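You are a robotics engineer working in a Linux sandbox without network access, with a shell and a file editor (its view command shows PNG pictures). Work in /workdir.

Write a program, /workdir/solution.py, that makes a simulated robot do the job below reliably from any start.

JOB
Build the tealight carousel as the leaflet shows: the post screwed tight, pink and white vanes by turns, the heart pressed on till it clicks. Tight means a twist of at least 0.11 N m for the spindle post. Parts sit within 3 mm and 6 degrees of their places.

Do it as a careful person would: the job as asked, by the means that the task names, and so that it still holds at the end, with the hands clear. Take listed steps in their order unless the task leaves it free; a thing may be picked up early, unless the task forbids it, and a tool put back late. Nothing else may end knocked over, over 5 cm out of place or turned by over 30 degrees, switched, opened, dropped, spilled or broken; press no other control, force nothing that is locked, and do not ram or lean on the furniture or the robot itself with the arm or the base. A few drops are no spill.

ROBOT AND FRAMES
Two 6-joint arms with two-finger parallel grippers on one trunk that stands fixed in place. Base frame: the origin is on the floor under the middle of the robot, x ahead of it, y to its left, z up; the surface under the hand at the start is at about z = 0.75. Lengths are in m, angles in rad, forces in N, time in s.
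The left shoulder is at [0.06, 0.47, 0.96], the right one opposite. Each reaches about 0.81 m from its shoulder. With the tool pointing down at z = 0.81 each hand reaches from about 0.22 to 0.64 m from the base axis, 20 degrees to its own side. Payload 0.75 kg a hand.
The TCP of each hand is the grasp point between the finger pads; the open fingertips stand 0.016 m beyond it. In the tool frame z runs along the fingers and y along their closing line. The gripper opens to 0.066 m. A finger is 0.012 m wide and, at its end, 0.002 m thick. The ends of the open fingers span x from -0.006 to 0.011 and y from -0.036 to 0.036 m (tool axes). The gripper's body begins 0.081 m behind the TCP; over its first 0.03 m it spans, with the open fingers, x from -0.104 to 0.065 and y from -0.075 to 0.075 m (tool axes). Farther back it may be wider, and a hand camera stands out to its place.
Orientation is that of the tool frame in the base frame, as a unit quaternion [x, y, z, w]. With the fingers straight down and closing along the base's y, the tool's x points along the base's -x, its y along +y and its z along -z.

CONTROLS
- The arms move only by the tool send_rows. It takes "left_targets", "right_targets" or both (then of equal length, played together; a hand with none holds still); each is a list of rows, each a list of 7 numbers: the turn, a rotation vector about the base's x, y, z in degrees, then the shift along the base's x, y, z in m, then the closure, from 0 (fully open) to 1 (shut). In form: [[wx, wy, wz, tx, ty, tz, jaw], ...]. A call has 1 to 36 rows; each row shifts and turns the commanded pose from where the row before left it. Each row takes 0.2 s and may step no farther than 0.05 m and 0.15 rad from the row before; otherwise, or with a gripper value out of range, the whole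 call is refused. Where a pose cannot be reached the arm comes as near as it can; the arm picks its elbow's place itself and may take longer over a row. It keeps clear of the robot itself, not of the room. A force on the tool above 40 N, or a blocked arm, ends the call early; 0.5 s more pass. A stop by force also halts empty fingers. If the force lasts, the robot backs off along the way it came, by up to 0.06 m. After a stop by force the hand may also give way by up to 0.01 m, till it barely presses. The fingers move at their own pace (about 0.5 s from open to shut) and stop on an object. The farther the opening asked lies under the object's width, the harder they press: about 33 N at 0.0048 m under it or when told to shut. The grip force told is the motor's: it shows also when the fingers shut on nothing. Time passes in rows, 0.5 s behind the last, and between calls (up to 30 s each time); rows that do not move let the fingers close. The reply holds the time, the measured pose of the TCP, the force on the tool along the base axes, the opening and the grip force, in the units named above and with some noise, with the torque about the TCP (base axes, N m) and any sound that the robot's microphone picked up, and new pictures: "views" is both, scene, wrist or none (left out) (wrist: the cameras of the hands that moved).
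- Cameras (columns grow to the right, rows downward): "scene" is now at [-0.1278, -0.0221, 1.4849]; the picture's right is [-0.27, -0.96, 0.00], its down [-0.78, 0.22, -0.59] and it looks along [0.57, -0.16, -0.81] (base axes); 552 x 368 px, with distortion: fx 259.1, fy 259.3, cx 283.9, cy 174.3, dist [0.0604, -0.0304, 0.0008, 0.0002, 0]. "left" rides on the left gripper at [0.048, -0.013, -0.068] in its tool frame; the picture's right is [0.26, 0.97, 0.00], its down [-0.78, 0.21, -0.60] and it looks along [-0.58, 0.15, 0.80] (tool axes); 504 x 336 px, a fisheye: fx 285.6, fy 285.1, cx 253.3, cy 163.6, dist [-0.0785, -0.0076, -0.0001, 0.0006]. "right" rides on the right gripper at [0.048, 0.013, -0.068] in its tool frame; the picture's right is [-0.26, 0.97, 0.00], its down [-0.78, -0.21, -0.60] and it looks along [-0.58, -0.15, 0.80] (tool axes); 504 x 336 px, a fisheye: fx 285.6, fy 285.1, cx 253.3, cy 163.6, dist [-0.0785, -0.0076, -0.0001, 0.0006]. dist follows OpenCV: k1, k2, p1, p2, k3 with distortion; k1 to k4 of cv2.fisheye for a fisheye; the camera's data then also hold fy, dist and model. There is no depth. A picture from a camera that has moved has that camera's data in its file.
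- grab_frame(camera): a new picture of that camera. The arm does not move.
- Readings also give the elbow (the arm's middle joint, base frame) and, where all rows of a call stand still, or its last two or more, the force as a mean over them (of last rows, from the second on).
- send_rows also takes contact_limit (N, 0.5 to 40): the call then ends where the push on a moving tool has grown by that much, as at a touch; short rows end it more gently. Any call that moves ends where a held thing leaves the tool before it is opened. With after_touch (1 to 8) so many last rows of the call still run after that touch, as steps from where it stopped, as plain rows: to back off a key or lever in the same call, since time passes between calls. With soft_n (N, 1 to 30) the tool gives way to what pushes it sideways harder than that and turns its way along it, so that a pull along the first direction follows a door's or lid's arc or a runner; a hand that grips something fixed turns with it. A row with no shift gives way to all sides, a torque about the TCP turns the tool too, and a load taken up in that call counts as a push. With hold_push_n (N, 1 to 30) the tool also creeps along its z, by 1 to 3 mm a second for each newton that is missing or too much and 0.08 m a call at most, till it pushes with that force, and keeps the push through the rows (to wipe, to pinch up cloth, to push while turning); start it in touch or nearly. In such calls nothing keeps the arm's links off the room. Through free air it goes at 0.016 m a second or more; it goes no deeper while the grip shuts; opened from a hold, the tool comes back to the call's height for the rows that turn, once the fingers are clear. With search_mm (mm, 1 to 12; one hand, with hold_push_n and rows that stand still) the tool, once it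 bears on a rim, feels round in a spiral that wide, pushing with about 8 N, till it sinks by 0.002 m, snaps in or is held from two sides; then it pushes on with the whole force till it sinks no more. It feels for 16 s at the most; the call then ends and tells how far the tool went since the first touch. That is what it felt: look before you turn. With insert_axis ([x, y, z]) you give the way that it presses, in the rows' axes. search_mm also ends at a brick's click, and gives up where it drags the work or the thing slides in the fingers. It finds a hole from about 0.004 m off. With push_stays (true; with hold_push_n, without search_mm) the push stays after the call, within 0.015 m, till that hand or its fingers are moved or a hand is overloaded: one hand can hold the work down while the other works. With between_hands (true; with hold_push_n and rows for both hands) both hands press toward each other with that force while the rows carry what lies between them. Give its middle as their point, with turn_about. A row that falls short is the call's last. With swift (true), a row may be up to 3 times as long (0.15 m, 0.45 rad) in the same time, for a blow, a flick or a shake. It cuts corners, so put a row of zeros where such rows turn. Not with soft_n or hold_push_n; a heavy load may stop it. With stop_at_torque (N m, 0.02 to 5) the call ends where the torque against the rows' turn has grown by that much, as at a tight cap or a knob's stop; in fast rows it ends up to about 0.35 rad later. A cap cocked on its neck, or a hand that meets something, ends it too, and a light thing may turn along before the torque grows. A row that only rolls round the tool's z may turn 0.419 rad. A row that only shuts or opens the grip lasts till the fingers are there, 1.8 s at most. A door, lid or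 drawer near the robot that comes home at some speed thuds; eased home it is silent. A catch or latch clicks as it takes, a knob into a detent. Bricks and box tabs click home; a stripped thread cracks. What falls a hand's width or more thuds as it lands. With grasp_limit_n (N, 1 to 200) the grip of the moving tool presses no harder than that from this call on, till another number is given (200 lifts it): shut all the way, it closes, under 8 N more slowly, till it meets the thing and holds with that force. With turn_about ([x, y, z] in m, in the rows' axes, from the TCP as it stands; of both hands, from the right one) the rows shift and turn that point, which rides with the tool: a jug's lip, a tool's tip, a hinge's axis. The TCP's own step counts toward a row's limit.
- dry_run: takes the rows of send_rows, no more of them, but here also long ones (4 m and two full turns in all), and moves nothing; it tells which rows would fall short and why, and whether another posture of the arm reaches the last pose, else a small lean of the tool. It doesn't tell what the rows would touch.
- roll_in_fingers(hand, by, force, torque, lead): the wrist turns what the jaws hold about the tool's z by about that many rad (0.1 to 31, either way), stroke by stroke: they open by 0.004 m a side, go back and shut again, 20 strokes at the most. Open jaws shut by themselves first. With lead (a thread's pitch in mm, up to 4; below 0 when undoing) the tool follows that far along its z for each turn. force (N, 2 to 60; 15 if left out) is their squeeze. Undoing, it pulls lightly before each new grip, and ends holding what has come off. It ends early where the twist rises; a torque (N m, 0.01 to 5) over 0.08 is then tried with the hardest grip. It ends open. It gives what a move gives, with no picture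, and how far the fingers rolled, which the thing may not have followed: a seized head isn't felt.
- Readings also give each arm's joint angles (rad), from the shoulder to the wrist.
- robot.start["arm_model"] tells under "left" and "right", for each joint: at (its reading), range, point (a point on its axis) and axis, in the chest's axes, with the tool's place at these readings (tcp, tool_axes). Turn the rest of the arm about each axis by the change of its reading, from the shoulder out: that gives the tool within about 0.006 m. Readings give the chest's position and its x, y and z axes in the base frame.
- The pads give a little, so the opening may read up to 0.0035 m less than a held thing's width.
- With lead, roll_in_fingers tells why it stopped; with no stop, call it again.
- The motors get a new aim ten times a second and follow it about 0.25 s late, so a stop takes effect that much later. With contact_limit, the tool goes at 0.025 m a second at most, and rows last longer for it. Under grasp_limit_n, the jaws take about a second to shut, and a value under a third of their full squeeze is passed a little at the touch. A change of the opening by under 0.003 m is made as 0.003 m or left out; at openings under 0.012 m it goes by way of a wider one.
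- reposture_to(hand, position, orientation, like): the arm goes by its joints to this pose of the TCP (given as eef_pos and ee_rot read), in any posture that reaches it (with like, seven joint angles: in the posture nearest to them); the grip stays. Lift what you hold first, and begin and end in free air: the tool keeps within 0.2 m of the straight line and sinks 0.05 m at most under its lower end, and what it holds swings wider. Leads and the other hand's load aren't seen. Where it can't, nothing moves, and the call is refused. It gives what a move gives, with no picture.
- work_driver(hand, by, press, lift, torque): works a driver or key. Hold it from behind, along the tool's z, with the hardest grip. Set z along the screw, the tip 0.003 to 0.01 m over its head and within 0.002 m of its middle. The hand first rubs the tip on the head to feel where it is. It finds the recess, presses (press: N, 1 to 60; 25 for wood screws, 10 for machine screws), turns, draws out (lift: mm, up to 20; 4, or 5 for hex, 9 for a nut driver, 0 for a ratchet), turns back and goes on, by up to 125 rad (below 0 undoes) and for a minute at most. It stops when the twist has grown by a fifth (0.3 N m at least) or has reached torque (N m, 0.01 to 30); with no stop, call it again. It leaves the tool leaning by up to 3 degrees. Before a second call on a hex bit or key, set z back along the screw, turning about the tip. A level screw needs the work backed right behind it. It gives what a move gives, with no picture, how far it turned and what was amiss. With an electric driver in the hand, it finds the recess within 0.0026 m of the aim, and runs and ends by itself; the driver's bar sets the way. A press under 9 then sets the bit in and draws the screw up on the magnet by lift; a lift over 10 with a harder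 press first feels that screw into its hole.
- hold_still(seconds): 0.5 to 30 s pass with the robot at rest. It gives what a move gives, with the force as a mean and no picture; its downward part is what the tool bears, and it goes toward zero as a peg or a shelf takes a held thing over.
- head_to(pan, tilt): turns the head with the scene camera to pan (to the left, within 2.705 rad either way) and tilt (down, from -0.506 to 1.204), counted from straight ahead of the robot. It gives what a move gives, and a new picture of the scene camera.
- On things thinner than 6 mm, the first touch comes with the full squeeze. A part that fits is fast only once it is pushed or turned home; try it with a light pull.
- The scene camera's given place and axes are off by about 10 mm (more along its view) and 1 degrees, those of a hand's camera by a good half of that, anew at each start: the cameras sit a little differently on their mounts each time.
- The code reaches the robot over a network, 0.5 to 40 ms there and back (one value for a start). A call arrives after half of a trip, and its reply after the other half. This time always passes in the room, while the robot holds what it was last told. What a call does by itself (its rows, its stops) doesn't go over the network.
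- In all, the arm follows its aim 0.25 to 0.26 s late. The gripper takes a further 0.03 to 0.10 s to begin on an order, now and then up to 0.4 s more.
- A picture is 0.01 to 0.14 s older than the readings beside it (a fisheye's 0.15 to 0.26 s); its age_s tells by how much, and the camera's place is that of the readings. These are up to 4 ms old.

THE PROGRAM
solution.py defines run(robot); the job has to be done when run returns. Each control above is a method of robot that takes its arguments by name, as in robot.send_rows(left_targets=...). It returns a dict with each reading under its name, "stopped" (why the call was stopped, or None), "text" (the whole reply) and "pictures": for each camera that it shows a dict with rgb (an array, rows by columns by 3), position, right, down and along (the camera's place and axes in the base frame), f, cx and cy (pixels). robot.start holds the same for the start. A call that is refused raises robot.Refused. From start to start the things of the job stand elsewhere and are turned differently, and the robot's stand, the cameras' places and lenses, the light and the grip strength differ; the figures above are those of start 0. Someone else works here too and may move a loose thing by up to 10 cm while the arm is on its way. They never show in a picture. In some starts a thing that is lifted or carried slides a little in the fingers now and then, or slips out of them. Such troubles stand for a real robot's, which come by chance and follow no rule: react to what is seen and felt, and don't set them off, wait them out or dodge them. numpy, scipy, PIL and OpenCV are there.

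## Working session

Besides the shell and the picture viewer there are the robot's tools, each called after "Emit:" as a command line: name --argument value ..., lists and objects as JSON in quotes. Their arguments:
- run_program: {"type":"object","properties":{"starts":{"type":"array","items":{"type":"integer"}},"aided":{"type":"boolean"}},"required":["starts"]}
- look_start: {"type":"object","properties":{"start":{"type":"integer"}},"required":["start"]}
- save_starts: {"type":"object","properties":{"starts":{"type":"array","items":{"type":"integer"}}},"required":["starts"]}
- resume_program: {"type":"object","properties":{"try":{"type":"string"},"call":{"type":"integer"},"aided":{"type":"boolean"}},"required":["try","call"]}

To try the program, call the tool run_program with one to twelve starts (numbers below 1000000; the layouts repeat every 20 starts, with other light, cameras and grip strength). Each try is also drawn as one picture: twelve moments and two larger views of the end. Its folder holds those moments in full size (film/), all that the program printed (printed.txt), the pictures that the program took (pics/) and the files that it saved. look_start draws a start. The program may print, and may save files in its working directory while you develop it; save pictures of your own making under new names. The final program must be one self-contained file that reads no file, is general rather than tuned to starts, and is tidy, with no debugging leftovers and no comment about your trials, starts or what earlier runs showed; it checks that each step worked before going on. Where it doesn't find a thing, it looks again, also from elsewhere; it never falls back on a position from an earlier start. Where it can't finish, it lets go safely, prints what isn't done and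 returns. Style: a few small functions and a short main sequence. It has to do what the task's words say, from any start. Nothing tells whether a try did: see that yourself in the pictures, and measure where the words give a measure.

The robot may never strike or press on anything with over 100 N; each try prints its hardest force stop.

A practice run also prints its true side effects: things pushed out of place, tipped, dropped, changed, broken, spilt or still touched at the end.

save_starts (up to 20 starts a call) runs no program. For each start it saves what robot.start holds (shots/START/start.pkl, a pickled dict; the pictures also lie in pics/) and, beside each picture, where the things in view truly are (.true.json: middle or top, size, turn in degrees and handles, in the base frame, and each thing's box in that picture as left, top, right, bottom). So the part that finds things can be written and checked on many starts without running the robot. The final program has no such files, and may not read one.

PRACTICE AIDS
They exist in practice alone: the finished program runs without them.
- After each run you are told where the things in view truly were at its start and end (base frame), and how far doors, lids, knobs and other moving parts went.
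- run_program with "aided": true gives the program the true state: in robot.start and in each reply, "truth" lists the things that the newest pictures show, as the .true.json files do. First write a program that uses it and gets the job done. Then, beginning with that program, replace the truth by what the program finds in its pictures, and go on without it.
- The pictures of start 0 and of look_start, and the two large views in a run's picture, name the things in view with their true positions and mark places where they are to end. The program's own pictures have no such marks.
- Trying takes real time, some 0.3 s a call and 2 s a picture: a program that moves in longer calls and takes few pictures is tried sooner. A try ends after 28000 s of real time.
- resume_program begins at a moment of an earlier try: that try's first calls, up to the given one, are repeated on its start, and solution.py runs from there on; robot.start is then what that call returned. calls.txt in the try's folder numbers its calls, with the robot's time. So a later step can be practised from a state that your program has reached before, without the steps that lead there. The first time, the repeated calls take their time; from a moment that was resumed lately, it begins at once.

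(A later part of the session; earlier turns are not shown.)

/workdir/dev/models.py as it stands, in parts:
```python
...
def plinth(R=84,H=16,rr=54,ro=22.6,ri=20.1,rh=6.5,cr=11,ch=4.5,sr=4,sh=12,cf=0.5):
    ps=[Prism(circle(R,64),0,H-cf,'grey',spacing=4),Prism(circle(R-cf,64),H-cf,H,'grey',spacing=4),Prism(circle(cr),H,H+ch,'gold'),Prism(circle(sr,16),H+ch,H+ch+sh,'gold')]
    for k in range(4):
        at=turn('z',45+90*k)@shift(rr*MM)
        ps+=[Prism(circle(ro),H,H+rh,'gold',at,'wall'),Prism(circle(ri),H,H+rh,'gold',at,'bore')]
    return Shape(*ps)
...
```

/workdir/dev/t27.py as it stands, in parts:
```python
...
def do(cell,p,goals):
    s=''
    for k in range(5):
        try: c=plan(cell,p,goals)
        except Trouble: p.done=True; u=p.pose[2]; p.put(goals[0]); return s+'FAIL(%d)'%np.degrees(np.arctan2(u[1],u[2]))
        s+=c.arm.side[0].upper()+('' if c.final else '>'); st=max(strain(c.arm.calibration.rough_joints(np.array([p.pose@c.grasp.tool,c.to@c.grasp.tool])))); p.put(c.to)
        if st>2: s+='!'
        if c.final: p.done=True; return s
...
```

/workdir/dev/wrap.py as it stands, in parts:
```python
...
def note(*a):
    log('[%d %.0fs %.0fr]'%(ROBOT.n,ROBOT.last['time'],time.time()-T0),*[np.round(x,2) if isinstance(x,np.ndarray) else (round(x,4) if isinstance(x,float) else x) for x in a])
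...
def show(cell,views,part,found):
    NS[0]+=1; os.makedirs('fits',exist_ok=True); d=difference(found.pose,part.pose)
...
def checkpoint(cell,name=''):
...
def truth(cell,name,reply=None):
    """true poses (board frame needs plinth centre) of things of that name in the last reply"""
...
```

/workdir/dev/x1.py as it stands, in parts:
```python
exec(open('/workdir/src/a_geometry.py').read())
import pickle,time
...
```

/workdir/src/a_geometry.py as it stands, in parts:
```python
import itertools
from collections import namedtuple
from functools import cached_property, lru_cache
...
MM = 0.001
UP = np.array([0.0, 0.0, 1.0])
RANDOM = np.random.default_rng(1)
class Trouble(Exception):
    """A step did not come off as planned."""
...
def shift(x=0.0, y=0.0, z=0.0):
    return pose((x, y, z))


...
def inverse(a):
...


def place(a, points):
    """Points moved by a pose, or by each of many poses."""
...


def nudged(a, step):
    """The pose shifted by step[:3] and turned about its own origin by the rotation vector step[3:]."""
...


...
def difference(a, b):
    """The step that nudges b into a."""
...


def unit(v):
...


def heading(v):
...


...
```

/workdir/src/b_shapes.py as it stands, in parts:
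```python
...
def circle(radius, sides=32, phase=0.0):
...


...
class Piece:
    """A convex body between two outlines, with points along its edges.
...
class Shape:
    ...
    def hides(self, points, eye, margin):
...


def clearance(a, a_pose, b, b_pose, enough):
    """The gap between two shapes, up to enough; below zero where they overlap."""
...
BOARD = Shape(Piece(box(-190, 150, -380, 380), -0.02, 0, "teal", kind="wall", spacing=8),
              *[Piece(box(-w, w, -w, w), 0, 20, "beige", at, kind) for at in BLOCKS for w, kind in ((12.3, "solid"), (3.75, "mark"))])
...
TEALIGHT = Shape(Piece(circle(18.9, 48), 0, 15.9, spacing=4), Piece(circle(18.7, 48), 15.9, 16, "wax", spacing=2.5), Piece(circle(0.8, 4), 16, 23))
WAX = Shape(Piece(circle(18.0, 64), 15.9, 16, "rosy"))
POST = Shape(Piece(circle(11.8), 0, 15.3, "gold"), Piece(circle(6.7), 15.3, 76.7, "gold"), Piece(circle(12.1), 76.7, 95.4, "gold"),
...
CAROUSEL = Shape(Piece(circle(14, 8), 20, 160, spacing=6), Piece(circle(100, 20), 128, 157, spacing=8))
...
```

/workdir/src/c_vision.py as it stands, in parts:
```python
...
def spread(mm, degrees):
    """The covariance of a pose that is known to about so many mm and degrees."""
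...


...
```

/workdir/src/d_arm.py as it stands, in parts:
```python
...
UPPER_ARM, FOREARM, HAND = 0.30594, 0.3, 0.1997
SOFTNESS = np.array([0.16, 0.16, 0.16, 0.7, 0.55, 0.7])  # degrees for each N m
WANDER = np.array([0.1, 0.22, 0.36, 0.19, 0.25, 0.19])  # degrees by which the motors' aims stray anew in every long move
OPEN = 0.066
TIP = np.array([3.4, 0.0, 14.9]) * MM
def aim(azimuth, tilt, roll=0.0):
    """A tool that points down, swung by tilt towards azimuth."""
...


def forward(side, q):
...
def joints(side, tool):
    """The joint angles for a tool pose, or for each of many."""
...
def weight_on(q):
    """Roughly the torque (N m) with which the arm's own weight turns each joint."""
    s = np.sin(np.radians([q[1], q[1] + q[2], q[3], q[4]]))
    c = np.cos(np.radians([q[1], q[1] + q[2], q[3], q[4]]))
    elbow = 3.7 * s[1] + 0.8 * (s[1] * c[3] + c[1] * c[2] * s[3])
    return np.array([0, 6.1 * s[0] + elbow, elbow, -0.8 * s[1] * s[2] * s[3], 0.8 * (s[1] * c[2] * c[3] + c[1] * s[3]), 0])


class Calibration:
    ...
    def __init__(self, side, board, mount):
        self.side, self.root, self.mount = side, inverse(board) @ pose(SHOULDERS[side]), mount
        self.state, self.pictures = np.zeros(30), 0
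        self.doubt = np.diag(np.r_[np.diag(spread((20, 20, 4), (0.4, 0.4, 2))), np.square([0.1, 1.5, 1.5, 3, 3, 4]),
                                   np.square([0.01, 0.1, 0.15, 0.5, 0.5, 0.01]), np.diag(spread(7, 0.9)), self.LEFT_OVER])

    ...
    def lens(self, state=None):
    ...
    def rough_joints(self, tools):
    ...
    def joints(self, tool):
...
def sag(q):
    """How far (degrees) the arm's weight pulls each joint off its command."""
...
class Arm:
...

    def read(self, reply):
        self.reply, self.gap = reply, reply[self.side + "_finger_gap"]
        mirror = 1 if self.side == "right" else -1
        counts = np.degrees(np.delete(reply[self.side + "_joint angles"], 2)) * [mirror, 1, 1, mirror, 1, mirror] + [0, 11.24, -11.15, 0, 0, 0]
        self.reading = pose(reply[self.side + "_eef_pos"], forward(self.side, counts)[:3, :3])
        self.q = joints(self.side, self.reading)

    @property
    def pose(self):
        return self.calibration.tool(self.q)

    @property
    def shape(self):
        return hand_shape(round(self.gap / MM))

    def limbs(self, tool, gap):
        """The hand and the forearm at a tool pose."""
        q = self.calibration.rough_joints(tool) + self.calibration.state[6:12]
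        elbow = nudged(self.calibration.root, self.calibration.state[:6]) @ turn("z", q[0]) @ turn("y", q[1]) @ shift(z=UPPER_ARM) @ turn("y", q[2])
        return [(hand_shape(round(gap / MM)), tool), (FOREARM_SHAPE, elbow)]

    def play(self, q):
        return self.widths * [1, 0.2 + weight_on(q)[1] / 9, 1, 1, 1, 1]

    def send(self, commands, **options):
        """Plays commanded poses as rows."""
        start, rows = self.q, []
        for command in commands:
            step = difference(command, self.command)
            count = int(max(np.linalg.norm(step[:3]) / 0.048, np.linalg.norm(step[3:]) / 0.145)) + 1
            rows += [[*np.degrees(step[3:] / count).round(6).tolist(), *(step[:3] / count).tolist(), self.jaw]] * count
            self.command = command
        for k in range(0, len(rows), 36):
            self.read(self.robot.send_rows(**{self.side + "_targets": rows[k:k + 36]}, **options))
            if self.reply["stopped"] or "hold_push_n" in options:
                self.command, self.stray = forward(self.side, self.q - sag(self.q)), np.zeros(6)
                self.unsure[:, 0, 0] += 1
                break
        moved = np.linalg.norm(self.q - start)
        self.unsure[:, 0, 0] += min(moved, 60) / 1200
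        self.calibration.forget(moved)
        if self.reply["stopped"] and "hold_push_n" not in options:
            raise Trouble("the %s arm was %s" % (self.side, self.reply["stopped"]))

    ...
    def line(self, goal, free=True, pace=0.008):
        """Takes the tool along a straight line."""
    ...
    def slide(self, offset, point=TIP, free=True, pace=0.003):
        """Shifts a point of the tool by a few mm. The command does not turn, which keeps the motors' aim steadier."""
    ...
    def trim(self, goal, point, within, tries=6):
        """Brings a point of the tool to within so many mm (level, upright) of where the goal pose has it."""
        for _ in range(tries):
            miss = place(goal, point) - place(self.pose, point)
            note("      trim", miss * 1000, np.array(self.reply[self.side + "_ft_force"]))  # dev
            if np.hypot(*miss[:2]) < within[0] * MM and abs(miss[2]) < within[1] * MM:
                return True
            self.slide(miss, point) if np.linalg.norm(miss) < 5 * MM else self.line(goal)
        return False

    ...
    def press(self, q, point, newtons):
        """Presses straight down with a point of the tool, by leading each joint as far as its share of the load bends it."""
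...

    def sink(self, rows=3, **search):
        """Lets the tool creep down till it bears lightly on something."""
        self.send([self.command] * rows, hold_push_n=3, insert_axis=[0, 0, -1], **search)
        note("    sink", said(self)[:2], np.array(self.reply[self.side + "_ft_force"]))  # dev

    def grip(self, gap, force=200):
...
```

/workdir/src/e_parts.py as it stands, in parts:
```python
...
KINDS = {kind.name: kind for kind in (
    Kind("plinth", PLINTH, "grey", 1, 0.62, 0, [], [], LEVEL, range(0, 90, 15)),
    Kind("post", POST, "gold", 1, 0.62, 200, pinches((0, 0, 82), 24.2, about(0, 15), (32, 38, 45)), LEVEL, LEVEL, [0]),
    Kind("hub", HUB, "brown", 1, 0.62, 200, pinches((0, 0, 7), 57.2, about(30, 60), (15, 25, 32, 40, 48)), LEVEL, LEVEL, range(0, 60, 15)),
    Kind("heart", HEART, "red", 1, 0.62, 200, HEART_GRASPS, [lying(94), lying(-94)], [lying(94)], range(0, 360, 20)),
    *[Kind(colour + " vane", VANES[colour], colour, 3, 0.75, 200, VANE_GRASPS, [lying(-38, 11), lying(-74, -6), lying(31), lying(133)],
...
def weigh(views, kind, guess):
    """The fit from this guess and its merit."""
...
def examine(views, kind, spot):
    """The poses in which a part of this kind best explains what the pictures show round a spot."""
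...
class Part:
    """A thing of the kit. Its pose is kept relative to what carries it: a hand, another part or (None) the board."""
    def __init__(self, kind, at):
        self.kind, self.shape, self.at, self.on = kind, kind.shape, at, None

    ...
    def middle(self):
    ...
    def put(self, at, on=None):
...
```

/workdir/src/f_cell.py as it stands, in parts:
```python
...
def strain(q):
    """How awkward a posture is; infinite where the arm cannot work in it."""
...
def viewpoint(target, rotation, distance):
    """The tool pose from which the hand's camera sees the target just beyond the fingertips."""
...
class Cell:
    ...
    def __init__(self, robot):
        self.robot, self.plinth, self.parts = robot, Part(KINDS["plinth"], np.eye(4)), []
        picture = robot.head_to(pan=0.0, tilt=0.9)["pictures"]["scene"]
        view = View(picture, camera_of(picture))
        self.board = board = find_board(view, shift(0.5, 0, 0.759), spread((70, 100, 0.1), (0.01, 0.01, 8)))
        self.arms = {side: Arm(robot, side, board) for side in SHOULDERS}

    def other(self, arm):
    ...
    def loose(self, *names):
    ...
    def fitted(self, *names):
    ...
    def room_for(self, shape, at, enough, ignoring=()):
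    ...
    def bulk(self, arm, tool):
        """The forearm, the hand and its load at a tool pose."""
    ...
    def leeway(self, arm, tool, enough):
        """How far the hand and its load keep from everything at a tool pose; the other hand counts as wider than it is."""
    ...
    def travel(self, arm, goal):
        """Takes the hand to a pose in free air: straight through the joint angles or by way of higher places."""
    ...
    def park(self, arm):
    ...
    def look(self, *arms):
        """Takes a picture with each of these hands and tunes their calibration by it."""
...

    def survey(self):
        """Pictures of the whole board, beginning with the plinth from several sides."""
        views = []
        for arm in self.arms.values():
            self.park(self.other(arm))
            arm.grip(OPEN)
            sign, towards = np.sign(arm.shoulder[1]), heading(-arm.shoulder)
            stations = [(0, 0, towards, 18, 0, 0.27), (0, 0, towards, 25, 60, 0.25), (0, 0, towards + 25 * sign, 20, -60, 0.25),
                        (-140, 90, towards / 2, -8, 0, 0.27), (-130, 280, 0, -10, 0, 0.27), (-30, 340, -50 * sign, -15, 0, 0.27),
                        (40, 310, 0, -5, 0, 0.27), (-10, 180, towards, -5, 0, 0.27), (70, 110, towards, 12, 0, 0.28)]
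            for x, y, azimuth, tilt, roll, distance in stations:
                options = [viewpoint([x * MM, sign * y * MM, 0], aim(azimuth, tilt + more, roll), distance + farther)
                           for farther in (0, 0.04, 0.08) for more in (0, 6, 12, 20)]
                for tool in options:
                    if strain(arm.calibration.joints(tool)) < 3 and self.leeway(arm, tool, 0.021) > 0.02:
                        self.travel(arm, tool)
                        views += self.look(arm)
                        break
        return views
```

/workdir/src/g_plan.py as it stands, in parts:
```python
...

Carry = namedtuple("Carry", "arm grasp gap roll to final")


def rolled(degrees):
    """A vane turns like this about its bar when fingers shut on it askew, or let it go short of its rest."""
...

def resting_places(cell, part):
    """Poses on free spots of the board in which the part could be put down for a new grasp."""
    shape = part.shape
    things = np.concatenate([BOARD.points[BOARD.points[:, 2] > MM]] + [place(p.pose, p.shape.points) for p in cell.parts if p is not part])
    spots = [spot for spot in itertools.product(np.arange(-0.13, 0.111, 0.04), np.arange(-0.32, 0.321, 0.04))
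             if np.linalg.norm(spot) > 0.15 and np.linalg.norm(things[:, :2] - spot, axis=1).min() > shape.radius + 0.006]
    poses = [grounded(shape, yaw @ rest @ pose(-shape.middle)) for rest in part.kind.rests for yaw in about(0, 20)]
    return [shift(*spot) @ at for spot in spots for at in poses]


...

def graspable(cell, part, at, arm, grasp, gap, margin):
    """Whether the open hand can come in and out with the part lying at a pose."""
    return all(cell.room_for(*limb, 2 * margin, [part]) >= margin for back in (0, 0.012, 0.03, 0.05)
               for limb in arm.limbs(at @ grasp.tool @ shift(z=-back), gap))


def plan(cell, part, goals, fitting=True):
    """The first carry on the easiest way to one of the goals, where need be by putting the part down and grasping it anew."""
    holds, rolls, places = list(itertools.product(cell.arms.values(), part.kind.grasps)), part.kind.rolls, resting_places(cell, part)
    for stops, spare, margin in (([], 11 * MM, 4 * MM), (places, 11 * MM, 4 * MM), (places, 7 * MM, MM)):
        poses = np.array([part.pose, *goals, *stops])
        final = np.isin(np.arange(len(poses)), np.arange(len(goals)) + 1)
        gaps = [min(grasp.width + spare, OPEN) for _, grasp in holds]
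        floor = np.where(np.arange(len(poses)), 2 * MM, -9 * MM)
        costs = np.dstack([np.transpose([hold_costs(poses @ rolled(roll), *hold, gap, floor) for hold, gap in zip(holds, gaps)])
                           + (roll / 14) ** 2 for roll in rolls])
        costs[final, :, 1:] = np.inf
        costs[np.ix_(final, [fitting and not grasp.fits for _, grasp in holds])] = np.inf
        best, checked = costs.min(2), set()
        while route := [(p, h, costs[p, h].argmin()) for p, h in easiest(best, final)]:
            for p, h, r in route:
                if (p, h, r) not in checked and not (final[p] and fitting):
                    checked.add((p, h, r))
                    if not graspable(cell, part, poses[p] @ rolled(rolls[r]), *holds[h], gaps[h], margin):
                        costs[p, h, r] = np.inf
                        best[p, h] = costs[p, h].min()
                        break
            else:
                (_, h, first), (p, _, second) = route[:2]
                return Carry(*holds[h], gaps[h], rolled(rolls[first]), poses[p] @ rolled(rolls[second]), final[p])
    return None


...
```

```bash
cd /workdir; cp -r src /tmp/src_029; python - <<'E'
import re
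def sub(path, old, new, n=1):
    s=open(path).read(); assert s.count(old)>=1, (path, old); open(path,'w').write(s.replace(old,new) if n==0 else s.replace(old,new,n))
A='src/d_arm.py'
sub(A,"SOFTNESS = np.array([0.16, 0.16, 0.16, 0.7, 0.55, 0.7])","SOFTNESS = np.array([0.24, 0.24, 0.24, 1.05, 0.82, 1.05])")
sub(A,"""    elbow = 3.7 * s[1] + 0.8 * (s[1] * c[3] + c[1] * c[2] * s[3])
    return np.array([0, 6.1 * s[0] + elbow, elbow, -0.8 * s[1] * s[2] * s[3], 0.8 * (s[1] * c[2] * c[3] + c[1] * s[3]), 0])""",
"""    elbow = 2.47 * s[1] + 0.53 * (s[1] * c[3] + c[1] * c[2] * s[3])
    return np.array([0, 4.07 * s[0] + elbow, elbow, -0.53 * s[1] * s[2] * s[3], 0.53 * (s[1] * c[2] * c[3] + c[1] * s[3]), 0])""")
sub(A,"np.square([0.01, 0.1, 0.15, 0.5, 0.5, 0.01])","np.square([0.01, 0.15, 0.22, 0.75, 0.75, 0.01])")
sub(A,"weight_on(q)[1] / 9","weight_on(q)[1] / 6")
sub(A,"""                self.command, self.stray = forward(self.side, self.q - sag(self.q)), np.zeros(6)
                self.unsure[:, 0, 0] += 1
                break
""","""                self.command, self.stray = forward(self.side, self.q - sag(self.q) + SOFTNESS * self.efforts()), np.zeros(6)
                self.unsure[:, 0, 0] += 0.3
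                break
""")
sub(A,"""    def send(self, commands, **options):""","""    def efforts(self):
        \"\"\"The torque of each motor beyond what carries the arm.\"\"\"
        slopes = np.array([difference(forward(self.side, self.q + axis / 100), self.reading) for axis in np.eye(6)]) * 100
        return -np.degrees(slopes @ np.r_[self.reply[self.side + "_ft_force"], self.reply[self.side + "_wrist_torque"]])

    def send(self, commands, **options):""")
sub(A,"""    def sink(self, rows=3, **search):
        \"\"\"Lets the tool creep down till it bears lightly on something.\"\"\"
        self.send([self.command] * rows, hold_push_n=3, insert_axis=[0, 0, -1], **search)
        note("    sink",""","""    def feel(self, point):
        \"\"\"Bears down on a rim and feels round for the hole.\"\"\"
        self.press(self.q, point, 2)
        self.send([self.command] * 3, hold_push_n=3, insert_axis=[0, 0, -1], search_mm=3)
        note("    feel",""")
B='src/b_shapes.py'
sub(B,'WAX = Shape(Piece(circle(18.0, 64), 15.9, 16, "rosy"))','WAX = Shape(Piece(circle(18.0, 64), 15.15, 15.25, "rosy"))')
G='src/a_geometry.py'
sub(G,"import itertools\nfrom collections import namedtuple","import itertools\nfrom collections import Counter, namedtuple")
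F='src/f_cell.py'
sub(F,"""        self.robot, self.plinth, self.parts = robot, Part(KINDS["plinth"], np.eye(4)), []
""","""        self.robot, self.plinth, self.parts = robot, Part(KINDS["plinth"], np.eye(4)), []
        self.mishaps, self.last_hold = Counter(), None
""")
sub(F,"""    def survey(self):
        \"\"\"Pictures of the whole board, beginning with the plinth from several sides.\"\"\"""","""    def survey(self, variety):
        \"\"\"Pictures of the whole board, beginning with the plinth from several sides. With variety they are taken from other places.\"\"\"""")
sub(F,"""            for x, y, azimuth, tilt, roll, distance in stations:
""","""            for x, y, azimuth, tilt, roll, distance in stations + variety * RANDOM.normal(0, [45, 45, 20, 6, 20, 0], (len(stations), 6)):
""")
E
python - <<'E'
s=open('/workdir/src/g_plan.py').read()
s=s.replace('''             if np.linalg.norm(spot) > 0.15 and''','''             if np.linalg.norm(spot - cell.plinth.pose[:2, 3]) > 0.15 and''')
s=s.replace('''def graspable(cell, part, at, arm, grasp, gap, margin):
    """Whether the open hand can come in and out with the part lying at a pose."""
    return all(cell.room_for(*limb, 2 * margin, [part]) >= margin for back in (0, 0.012, 0.03, 0.05)
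               for limb in arm.limbs(at @ grasp.tool @ shift(z=-back), gap))
''','''def graspable(cell, part, at, arm, grasp, gap, margin, rotor=False):
    """Whether the open hand can come in and out with the part lying at a pose; if asked, also past the finished rotor."""
    limbs = (limb for back in (0, 0.012, 0.03, 0.05) for limb in arm.limbs(at @ grasp.tool @ shift(z=-back), gap))
    return all(cell.room_for(*limb, 2 * margin, [part]) >= margin
               and not (rotor and clearance(*limb, CAROUSEL, cell.plinth.pose, 2 * margin) < margin) for limb in limbs)
''')
s=s.replace('''    """The first carry on the easiest way to one of the goals, where need be by putting the part down and grasping it anew."""
''','''    """The first carry on the easiest way to one of the goals, where need be by putting the part down and grasping it anew."""
    rotor = fitting and part.kind.name in LAST_PARTS and not on_plinth(cell, part)
''')
s=s.replace('''        costs[final, :, 1:] = np.inf
''','''        costs += np.array([[2 * cell.mishaps[arm, id(grasp)]] for arm, grasp in holds])
        costs[final, :, 1:] = np.inf
''')
s=s.replace("*holds[h], gaps[h], margin):","*holds[h], gaps[h], margin, rotor):")
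s=s.replace('''def resting_places(cell, part):''','''def on_plinth(cell, part):
    return np.linalg.norm((part.middle - cell.plinth.middle)[:2]) < 84 * MM and part.middle[2] > 18 * MM


def resting_places(cell, part):''')
s=s.replace('''Carry = namedtuple("Carry", "arm grasp gap roll to final")
''','''Carry = namedtuple("Carry", "arm grasp gap roll to final")
VANE_NAMES = ("pink vane", "white vane")
LAST_PARTS = (*VANE_NAMES, "heart")
''')
open('/workdir/src/g_plan.py','w').write(s)
E
cat > src/h_skills.py <<'E'


# ---------------------------------------------------------------- picking up and putting down

IN_HAND = spread(0.7, 0.8), spread(2.5, 5)
SLACK = {"plinth": spread((2, 2, 0.1), (0.05, 0.05, 2)), "post": spread(1.5, (0.3, 0.3, 0.1)), "hub": spread((1, 1, 0.5), (1.5, 1.5, 6))}
FROM_ABOVE = -20, -5, 10, 25


def sight(cell, views, part, *doubts):
    """Corrects the part's pose by these pictures, with the first doubt that will do. Returns whether they show it there."""
    screens = [(BOARD, np.eye(4))] + [(p.shape, p.pose) for p in cell.parts if p is not part]
    on_board = not part.on and not on_plinth(cell, part) or part is cell.plinth
    shape = WAX if part.shape is TEALIGHT and not on_board else part.shape
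    fits = [fit(views, shape, part.pose, doubt, (12, 8, 5, 3, 2) if doubt[0, 0] > 2 * MM ** 2 else (5, 3, 2), screens) for doubt in doubts]
    found = next(found for found in fits if found.support >= max(other.support for other in fits) - 0.1)
    show(cell, views, part, found, shape)  # dev
    seen = found.support > (max(part.kind.sure - 0.3, 0.4) if on_board else 0.28) and found.count > 20
    if seen:
        part.put(found.pose, part.on)
    return seen


def insist(cell, views, part, *doubts):
    if not sight(cell, views, part, *doubts):
        raise Trouble("the %s is not where it should be" % part.kind.name)


def watch(cell, arm, spot, across, distances=(0.16, 0.19, 0.23), tilts=(10, 22, 34, 46), elsewhere=False):
    """Takes this hand's camera to a place from which it sees the spot at a good angle to another line of sight."""
    tools = np.array([viewpoint(spot, aim(azimuth, tilt, roll), distance)
                      for azimuth in range(0, 360, 15) for tilt in tilts for roll in (-30, 0, 30) for distance in distances])
    eyes = (tools @ arm.calibration.lens())[:, :3, 3]
    angles = arm.calibration.rough_joints(tools)
    costs = (0.3 * strain(angles) + 3 * (unit(eyes - spot) @ unit(across)) ** 2 + 15 * np.linalg.norm(eyes - spot, axis=1)
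             + np.abs(angles - arm.q).max(1) / 150 + 10 * elsewhere * (unit(eyes - spot) @ unit(arm.eye - spot) > 0.93))
    screens = cell.bulk(cell.other(arm), cell.other(arm).pose)[:1] + [(p.shape, p.pose) for p in cell.fitted(*VANE_NAMES)]
    around = spot + 6 * MM * np.array([[1, 0, 0.3], [-1, 0, 0.3], [0, 1, 0.3], [0, -1, 0.3]])
    for k in np.argsort(costs)[:np.isfinite(costs).sum()]:
        hidden = np.any([shape.hides(place(inverse(at), around), place(inverse(at), eyes[k]), 0) for shape, at in screens], 0)
        if hidden.sum() < 2 and cell.leeway(arm, tools[k], 0.016) > 0.015:
            return cell.travel(arm, tools[k])
    raise Trouble("the %s hand finds no place to look from" % arm.side)


def pick(cell, part, carry):
    """Looks at the part from close by, grasps it and lifts it."""
    arm, hold = carry.arm, carry.roll @ carry.grasp.tool
    cell.last_hold = arm, id(carry.grasp)
    cell.park(cell.other(arm))
    arm.grip(OPEN)
    watch(cell, arm, part.middle, (part.pose @ hold)[:3, :3] @ [-0.42, 0, 0.9], tilts=FROM_ABOVE)
    views = cell.look(arm)
    insist(cell, views, part, spread(3, 6))
    arm.grip(max(carry.gap, 0.04))
    cell.travel(arm, part.pose @ hold @ shift(z=-0.05))
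    views += cell.look(arm)
    insist(cell, views[1:], part, spread(1, 2))
    insist(cell, views, part, spread(1.5, 4))
    tool = part.pose @ hold
    arm.grip(carry.gap)
    arm.line(tool @ shift(z=-0.012))
    arm.trim(tool @ shift(z=-0.012), TIP, (1.5, 3))
    arm.line(tool)
    arm.trim(tool, TIP, (1.2, 1.0), 3)
    arm.grip(0, part.kind.force)
    note("gripped", part.kind.name, arm.side, arm.gap, carry.grasp.width, arm.reply[arm.side + "_gripper_force"], difference(arm.pose, tool) * 1000)  # dev
    if not -min(4 * MM, 0.7 * carry.grasp.width) < arm.gap - carry.grasp.width < 2.5 * MM:
        raise Trouble("the fingers missed the %s" % part.kind.name)
    part.at = nudged(np.eye(4), difference(inverse(arm.pose) @ tool, np.eye(4)) * [1, 0, 1, 0, 1, 0]) @ inverse(carry.grasp.tool)
    part.on, part.grasp = arm, carry.grasp
    arm.line(shift(z=0.05) @ arm.pose, free=False)
    insist(cell, cell.look(arm), part, *IN_HAND)


def back_off(arm):
    arm.grip(arm.gap + 10 * MM)
    arm.line(arm.pose @ shift(z=-0.045), free=False)


def let_go(part, on=None):
    arm = part.on
    part.put(part.pose, on)
    back_off(arm)


def lay_down(cell, part, at):
    """Puts the held part on the board and finds out how it has come to rest."""
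    arm = part.on
    cell.travel(arm, shift(z=0.04) @ at @ inverse(part.at))
    sight(cell, cell.look(arm), part, *IN_HAND)
    tool = at @ inverse(part.at)
    if not np.isfinite(strain(arm.calibration.joints(tool))) or cell.room_for(arm.shape, tool, MM) < 0:
        tool = at @ part.grasp.tool
    arm.line(shift(z=0.005) @ tool)
    arm.trim(shift(z=MM) @ tool, TIP, (4, 0.8), 4)
    note("  laying", difference(part.pose, at) * 1000, np.array(arm.reply[arm.side + "_ft_force"]))  # dev
    let_go(part)
    arm.grip(OPEN)
    views = cell.look(arm)
    watch(cell, arm, part.middle, arm.eye - part.middle, tilts=FROM_ABOVE)
    views += cell.look(arm)
    found = max([weigh(views, part.kind, part.pose)] + examine(views, part.kind, part.middle[:2]), key=lambda option: option[0])[2]
    show(cell, views, part, found, part.shape)  # dev
    part.put(found.pose)
    checkpoint(cell, "laid")  # dev


def clear_away(cell, part):
    """Moves a part to a free spot well off the plinth, if a hand can get at it. Returns whether it could."""
    spots = [at for at in resting_places(cell, part) if abs(place(at, part.shape.middle)[1] - cell.plinth.middle[1]) > 0.19
             and np.linalg.norm(place(at, part.shape.middle) - part.middle) > 0.06]
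    carry = spots and plan(cell, part, spots, fitting=False)
    if carry:
        note("clear away", part.kind.name, carry.arm.side, part.pose[:3, 3] * 1000, carry.to[:3, 3] * 1000)  # dev
        pick(cell, part, carry)
        lay_down(cell, part, carry.to)
    return bool(carry)


def prepare(cell, name, goals):
    """A loose part of this name and the carry that takes it to a goal, once it has been put down and grasped anew as often as that needs."""
    parts = cell.loose(name)
    if not parts:
        raise Trouble("a %s is missing" % name)
    for _ in range(8):
        part, carry = next(((part, carry) for part in parts if (carry := plan(cell, part, goals))), (parts[0], None))
        if not carry:
            near = sorted(cell.loose(*list(KINDS)[1:]), key=lambda other: np.linalg.norm(other.middle - part.middle))
            if not any(clear_away(cell, other) for other in near[:4]):
                break
            continue
        note("plan", part.kind.name, carry.arm.side, carry.final, [g is carry.grasp for g in part.kind.grasps].index(True), "gap", carry.gap, "roll %d" % heading(carry.roll[1:, 1]), part.pose[:3, 3] * 1000, "%d" % heading(part.pose[2, [2, 1]]), carry.to[:3, 3] * 1000, "%d" % heading(carry.to[2, [2, 1]]))  # dev
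        if carry.final:
            return part, carry
        pick(cell, part, carry)
        lay_down(cell, part, carry.to)
        parts = [part]
    raise Trouble("no grasp takes a %s to its place" % name)


# ---------------------------------------------------------------- fitting a part onto another

def measure(cell, arm, part, base, goal):
    """How far the part at this hand is from a pose on the base, by the pictures of both hands."""
    for last in (False, False, True):
        views = cell.look(*cell.arms.values())
        if sight(cell, views, base, SLACK[base.kind.name]):
            screens = [(p.shape, p.pose) for p in cell.parts if p is not base]
            for view in views:
                view.pose = base.pose @ inverse(fit([view], base.shape, base.pose, spread(0.5, 0.1), (3, 2), screens).pose) @ view.pose
            if sight(cell, views, part, *IN_HAND):
                note("  miss", difference(part.pose, base.pose @ goal) * [1000, 1000, 1000, 57.3, 57.3, 57.3])  # dev
                return difference(part.pose, base.pose @ goal)
        if not last:
            watch(cell, cell.other(arm), part.pose[:3, 3], arm.eye - part.pose[:3, 3], elsewhere=True)
    raise Trouble("the %s or the %s is not where it should be" % (part.kind.name, base.kind.name))


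def align(cell, part, base, goal, within):
    """Brings the held part to within so many mm of a pose on the base."""
    arm = part.on
    for _ in range(5):
        miss = measure(cell, arm, part, base, goal)
        tool, askew = base.pose @ goal @ inverse(part.at), np.linalg.norm(miss[3:]) > np.radians(2)
        if strain(arm.calibration.joints(tool)) > 6 or cell.room_for(arm.shape, tool, MM, [part]) < -2 * MM:
            raise Trouble("the %s has shifted too far in the fingers" % part.kind.name)
        if askew:
            arm.line(tool)
        if arm.trim(tool, part.at[:3, 3], (within, 1.2), 10) and np.linalg.norm(miss[:2]) < 1.5 * MM and not askew:
            return


def seated(miss):
    return np.linalg.norm(miss[:2]) < 2.5 * MM and miss[2] < 1.6 * MM and np.linalg.norm(miss[3:5]) < np.radians(6)


def hover(cell, part, base, goal, depth):
    """Takes the held part over its place on the base, which is so deep, and has the other hand watch."""
    arm, wanted = part.on, base.pose @ goal
    cell.travel(arm, shift(z=depth + 0.03) @ wanted @ inverse(part.at))
    arm.line(shift(z=depth + 0.007) @ wanted @ inverse(part.at))
    mouth = wanted[:3, 3] + depth * UP * ("vane" not in part.kind.name)
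    watch(cell, cell.other(arm), mouth, arm.eye - mouth)


def lower(part, goal, tries):
    """Lets the held part down, too softly to harm what it meets. Returns whether it got as low as the goal."""
    for _ in range(tries):
        part.on.slide(goal[:3, 3] - part.pose[:3, 3] - MM * UP, part.at[:3, 3], free=False)
        note("    lower", (part.pose - goal)[:3, 3] * 1000, np.array(part.on.reply[part.on.side + "_ft_force"]))  # dev
        if part.pose[2, 3] < goal[2, 3] + 0.5 * MM:
            return True
    return False


def insert(cell, part, base, goal, depth):
    """Lowers the held part into its place. Where it has missed once, it feels for the way in."""
    arm = part.on
    hover(cell, part, base, goal, depth)
    for attempt in range(6):
        align(cell, part, base, shift(z=depth + 2.2 * MM) @ goal, 0.5)
        checkpoint(cell, "aligned")  # dev
        if lower(part, base.pose @ shift(z=depth - 2.5 * MM) @ goal, 3):
            lower(part, shift(z=-depth + 2.5 * MM) @ part.pose if False else base.pose @ goal, 3)
        elif attempt:
            arm.feel(part.at[:3, 3])
        miss = measure(cell, arm, part, base, goal)
        if seated(miss):
            return
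        arm.line(shift(z=depth + 0.008 - miss[2]) @ arm.pose, free=False)
    raise Trouble("the %s does not go in" % part.kind.name)


def leave(cell, part, base, goal):
    """Lets the part go and checks that it stays in its place. If not, it counts as loose again."""
    arm, there = part.on, False
    try:
        let_go(part, base)
        part.at = goal
        there = seated(measure(cell, arm, part, base, goal))
    finally:
        part.put(part.pose, base if there else None)
    if not there:
        raise Trouble("the %s does not sit in its place" % part.kind.name)
    note("DONE", part.kind.name, part.at[:3, 3] * 1000, truth(cell, part.kind.name), truth(cell, "plinth"))  # dev
    checkpoint(cell, part.kind.name)  # dev
E
sed -i 's/lower(part, shift(z=-depth + 2.5 \* MM) @ part.pose if False else base.pose @ goal, 3)/lower(part, base.pose @ goal, 3)/' src/h_skills.py
python - <<'E'
s=open('/workdir/src/d_arm.py').read()
s=s.replace('''    @property
    def shape(self):''','''    @property
    def eye(self):
        return (self.pose @ self.calibration.lens())[:3, 3]

    @property
    def shape(self):''')
open('/workdir/src/d_arm.py','w').write(s)
s=open('/workdir/src/e_parts.py').read()
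s=s.replace("self.kind, self.shape, self.at, self.on = kind, kind.shape, at, None","self.kind, self.shape, self.at, self.on, self.grasp = kind, kind.shape, at, None, None")
open('/workdir/src/e_parts.py','w').write(s)
E
cat dev/t27.py | head -40; cat dev/replay.py
```

```text
exec(open('/workdir/dev/replay.py').read())
import sys
def fake(n):
    fn=f'/workdir/d4/cell{n}.pkl'
    if not os.path.exists(fn):
        cell=replay(survey_path(n))[0]; pickle.dump({h:(a.calibration.state,a.calibration.root,a.calibration.mount,a.reply) for h,a in cell.arms.items()},open(fn,'wb'))
    D=pickle.load(open(fn,'rb')); cell=Cell.__new__(Cell); cell.arms={}
    for h in SHOULDERS:
        a=Arm.__new__(Arm); a.side=h; a.read(D[h][3]); a.calibration=Calibration(h,np.eye(4),D[h][2]); a.calibration.state,a.calibration.root=D[h][:2]; a.shoulder=a.calibration.root[:3,3]; cell.arms[h]=a
    cell.parts=[Part(KINDS[k],a) for k,a in pickle.load(open(f'/workdir/d4/parts{n}.pkl','rb'))]
    return cell
def do(cell,p,goals):
    s=''
    for k in range(5):
        try: c=plan(cell,p,goals)
        except Trouble: p.done=True; u=p.pose[2]; p.put(goals[0]); return s+'FAIL(%d)'%np.degrees(np.arctan2(u[1],u[2]))
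        s+=c.arm.side[0].upper()+('' if c.final else '>'); st=max(strain(c.arm.calibration.rough_joints(np.array([p.pose@c.grasp.tool,c.to@c.grasp.tool])))); p.put(c.to)
        if st>2: s+='!'
        if c.final: p.done=True; return s
if __name__=='__main__':
  for n in map(int,sys.argv[1:]):
    cell=fake(n); t0=time.time(); out=[]; K=lambda k:[p for p in cell.parts if p.kind.name==k]
    free=list(RINGS)
    for p in K('tealight'):
        out.append(do(cell,p,[r@y for r in free for y in about(0,20)])); free=[r for r in free if np.linalg.norm(r[:3,3]-p.pose[:3,3])>.01]
    out.append('post '+do(cell,K('post')[0],[shift(z=.0203)@y for y in about(0,15)]))
    hub=K('hub')[0]; out.append('hub '+do(cell,hub,[shift(z=.1157)@y for y in about(0,10)]))
    free=list(range(6))
    for name in ('pink vane','white vane'):
        for p in K(name):
            ok=[k for k in free if len(free)==6 or name[0]=='w' or k%2==first%2]
            out.append(name[0]+do(cell,p,[hub.pose@SOCKETS[k] for k in ok])); k=min(ok,key=lambda k:np.linalg.norm((hub.pose@SOCKETS[k])[:3,3]-p.pose[:3,3])); first=k; free.remove(k)
    out.append('heart '+do(cell,K('heart')[0],[shift(z=.146)@y for y in about(0,15)]))
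    print(n,' '.join(out),'%.0fs'%(time.time()-t0),flush=True)
exec(open('/workdir/dev/lib.py').read())
class FakeRobot: pass
def survey_path(n): return f'/workdir/runs/{"013" if n<10 else "014"}_start{n+20}/survey.pkl'
def truth_of(n):
    T={}
    for f in sorted(glob.glob(f'/workdir/shots/{n}/pics/*.true.json')):
        for t in json.load(open(f))['things']: T[(t['name'],tuple(t['centre']))]=t
    c=np.r_[[t['centre'] for t in T.values() if t['name']=='carousel plinth'][0][:2],.759]
    return [dict(t,at=np.array(t['centre'])-c) for t in T.values() if not t['name'].startswith('carousel')],c
def replay(path,verbose=False):
    OUT,MOV,C=pickle.load(open(path,'rb'))[:3]
    cell=Cell.__new__(Cell); cell.parts=[]; rb=FakeRobot(); cell.robot=rb
    cell.board=pose(SHOULDERS['left'])@inverse(C['left'][1]); cell.arms={}
    for h in SHOULDERS:
        o=next(o for o in OUT if o['side']==h); rb.start=dict(o['reply'],pictures={h:o['picture']}); cell.arms[h]=Arm(rb,h,cell.board)
    V=[]
    for o in OUT:
        for a in cell.arms.values():
            q=a.q; a.read(o['reply']); a.calibration.forget(np.linalg.norm(a.q-q))
        arm=cell.arms[o['side']]; v=cell.register(arm,o['picture']); x=arm.calibration.state; V.append(v); v.side=arm.side
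        if verbose: print(arm.side[0],round(v.found.support,2),v.found.count,(difference(v.found.pose,np.eye(4))*1000).round(1),x[6:18].round(2),(x[24:]*1000).round(1))
    return cell,V,OUT,MOV
def views_of(n):
    return [View(p,at,[(hand_shape(round(g/MM*2)/2),T) for g,T in hands]) for p,at,hands in pickle.load(open(f'/workdir/d4/views{n}.pkl','rb'))]
```

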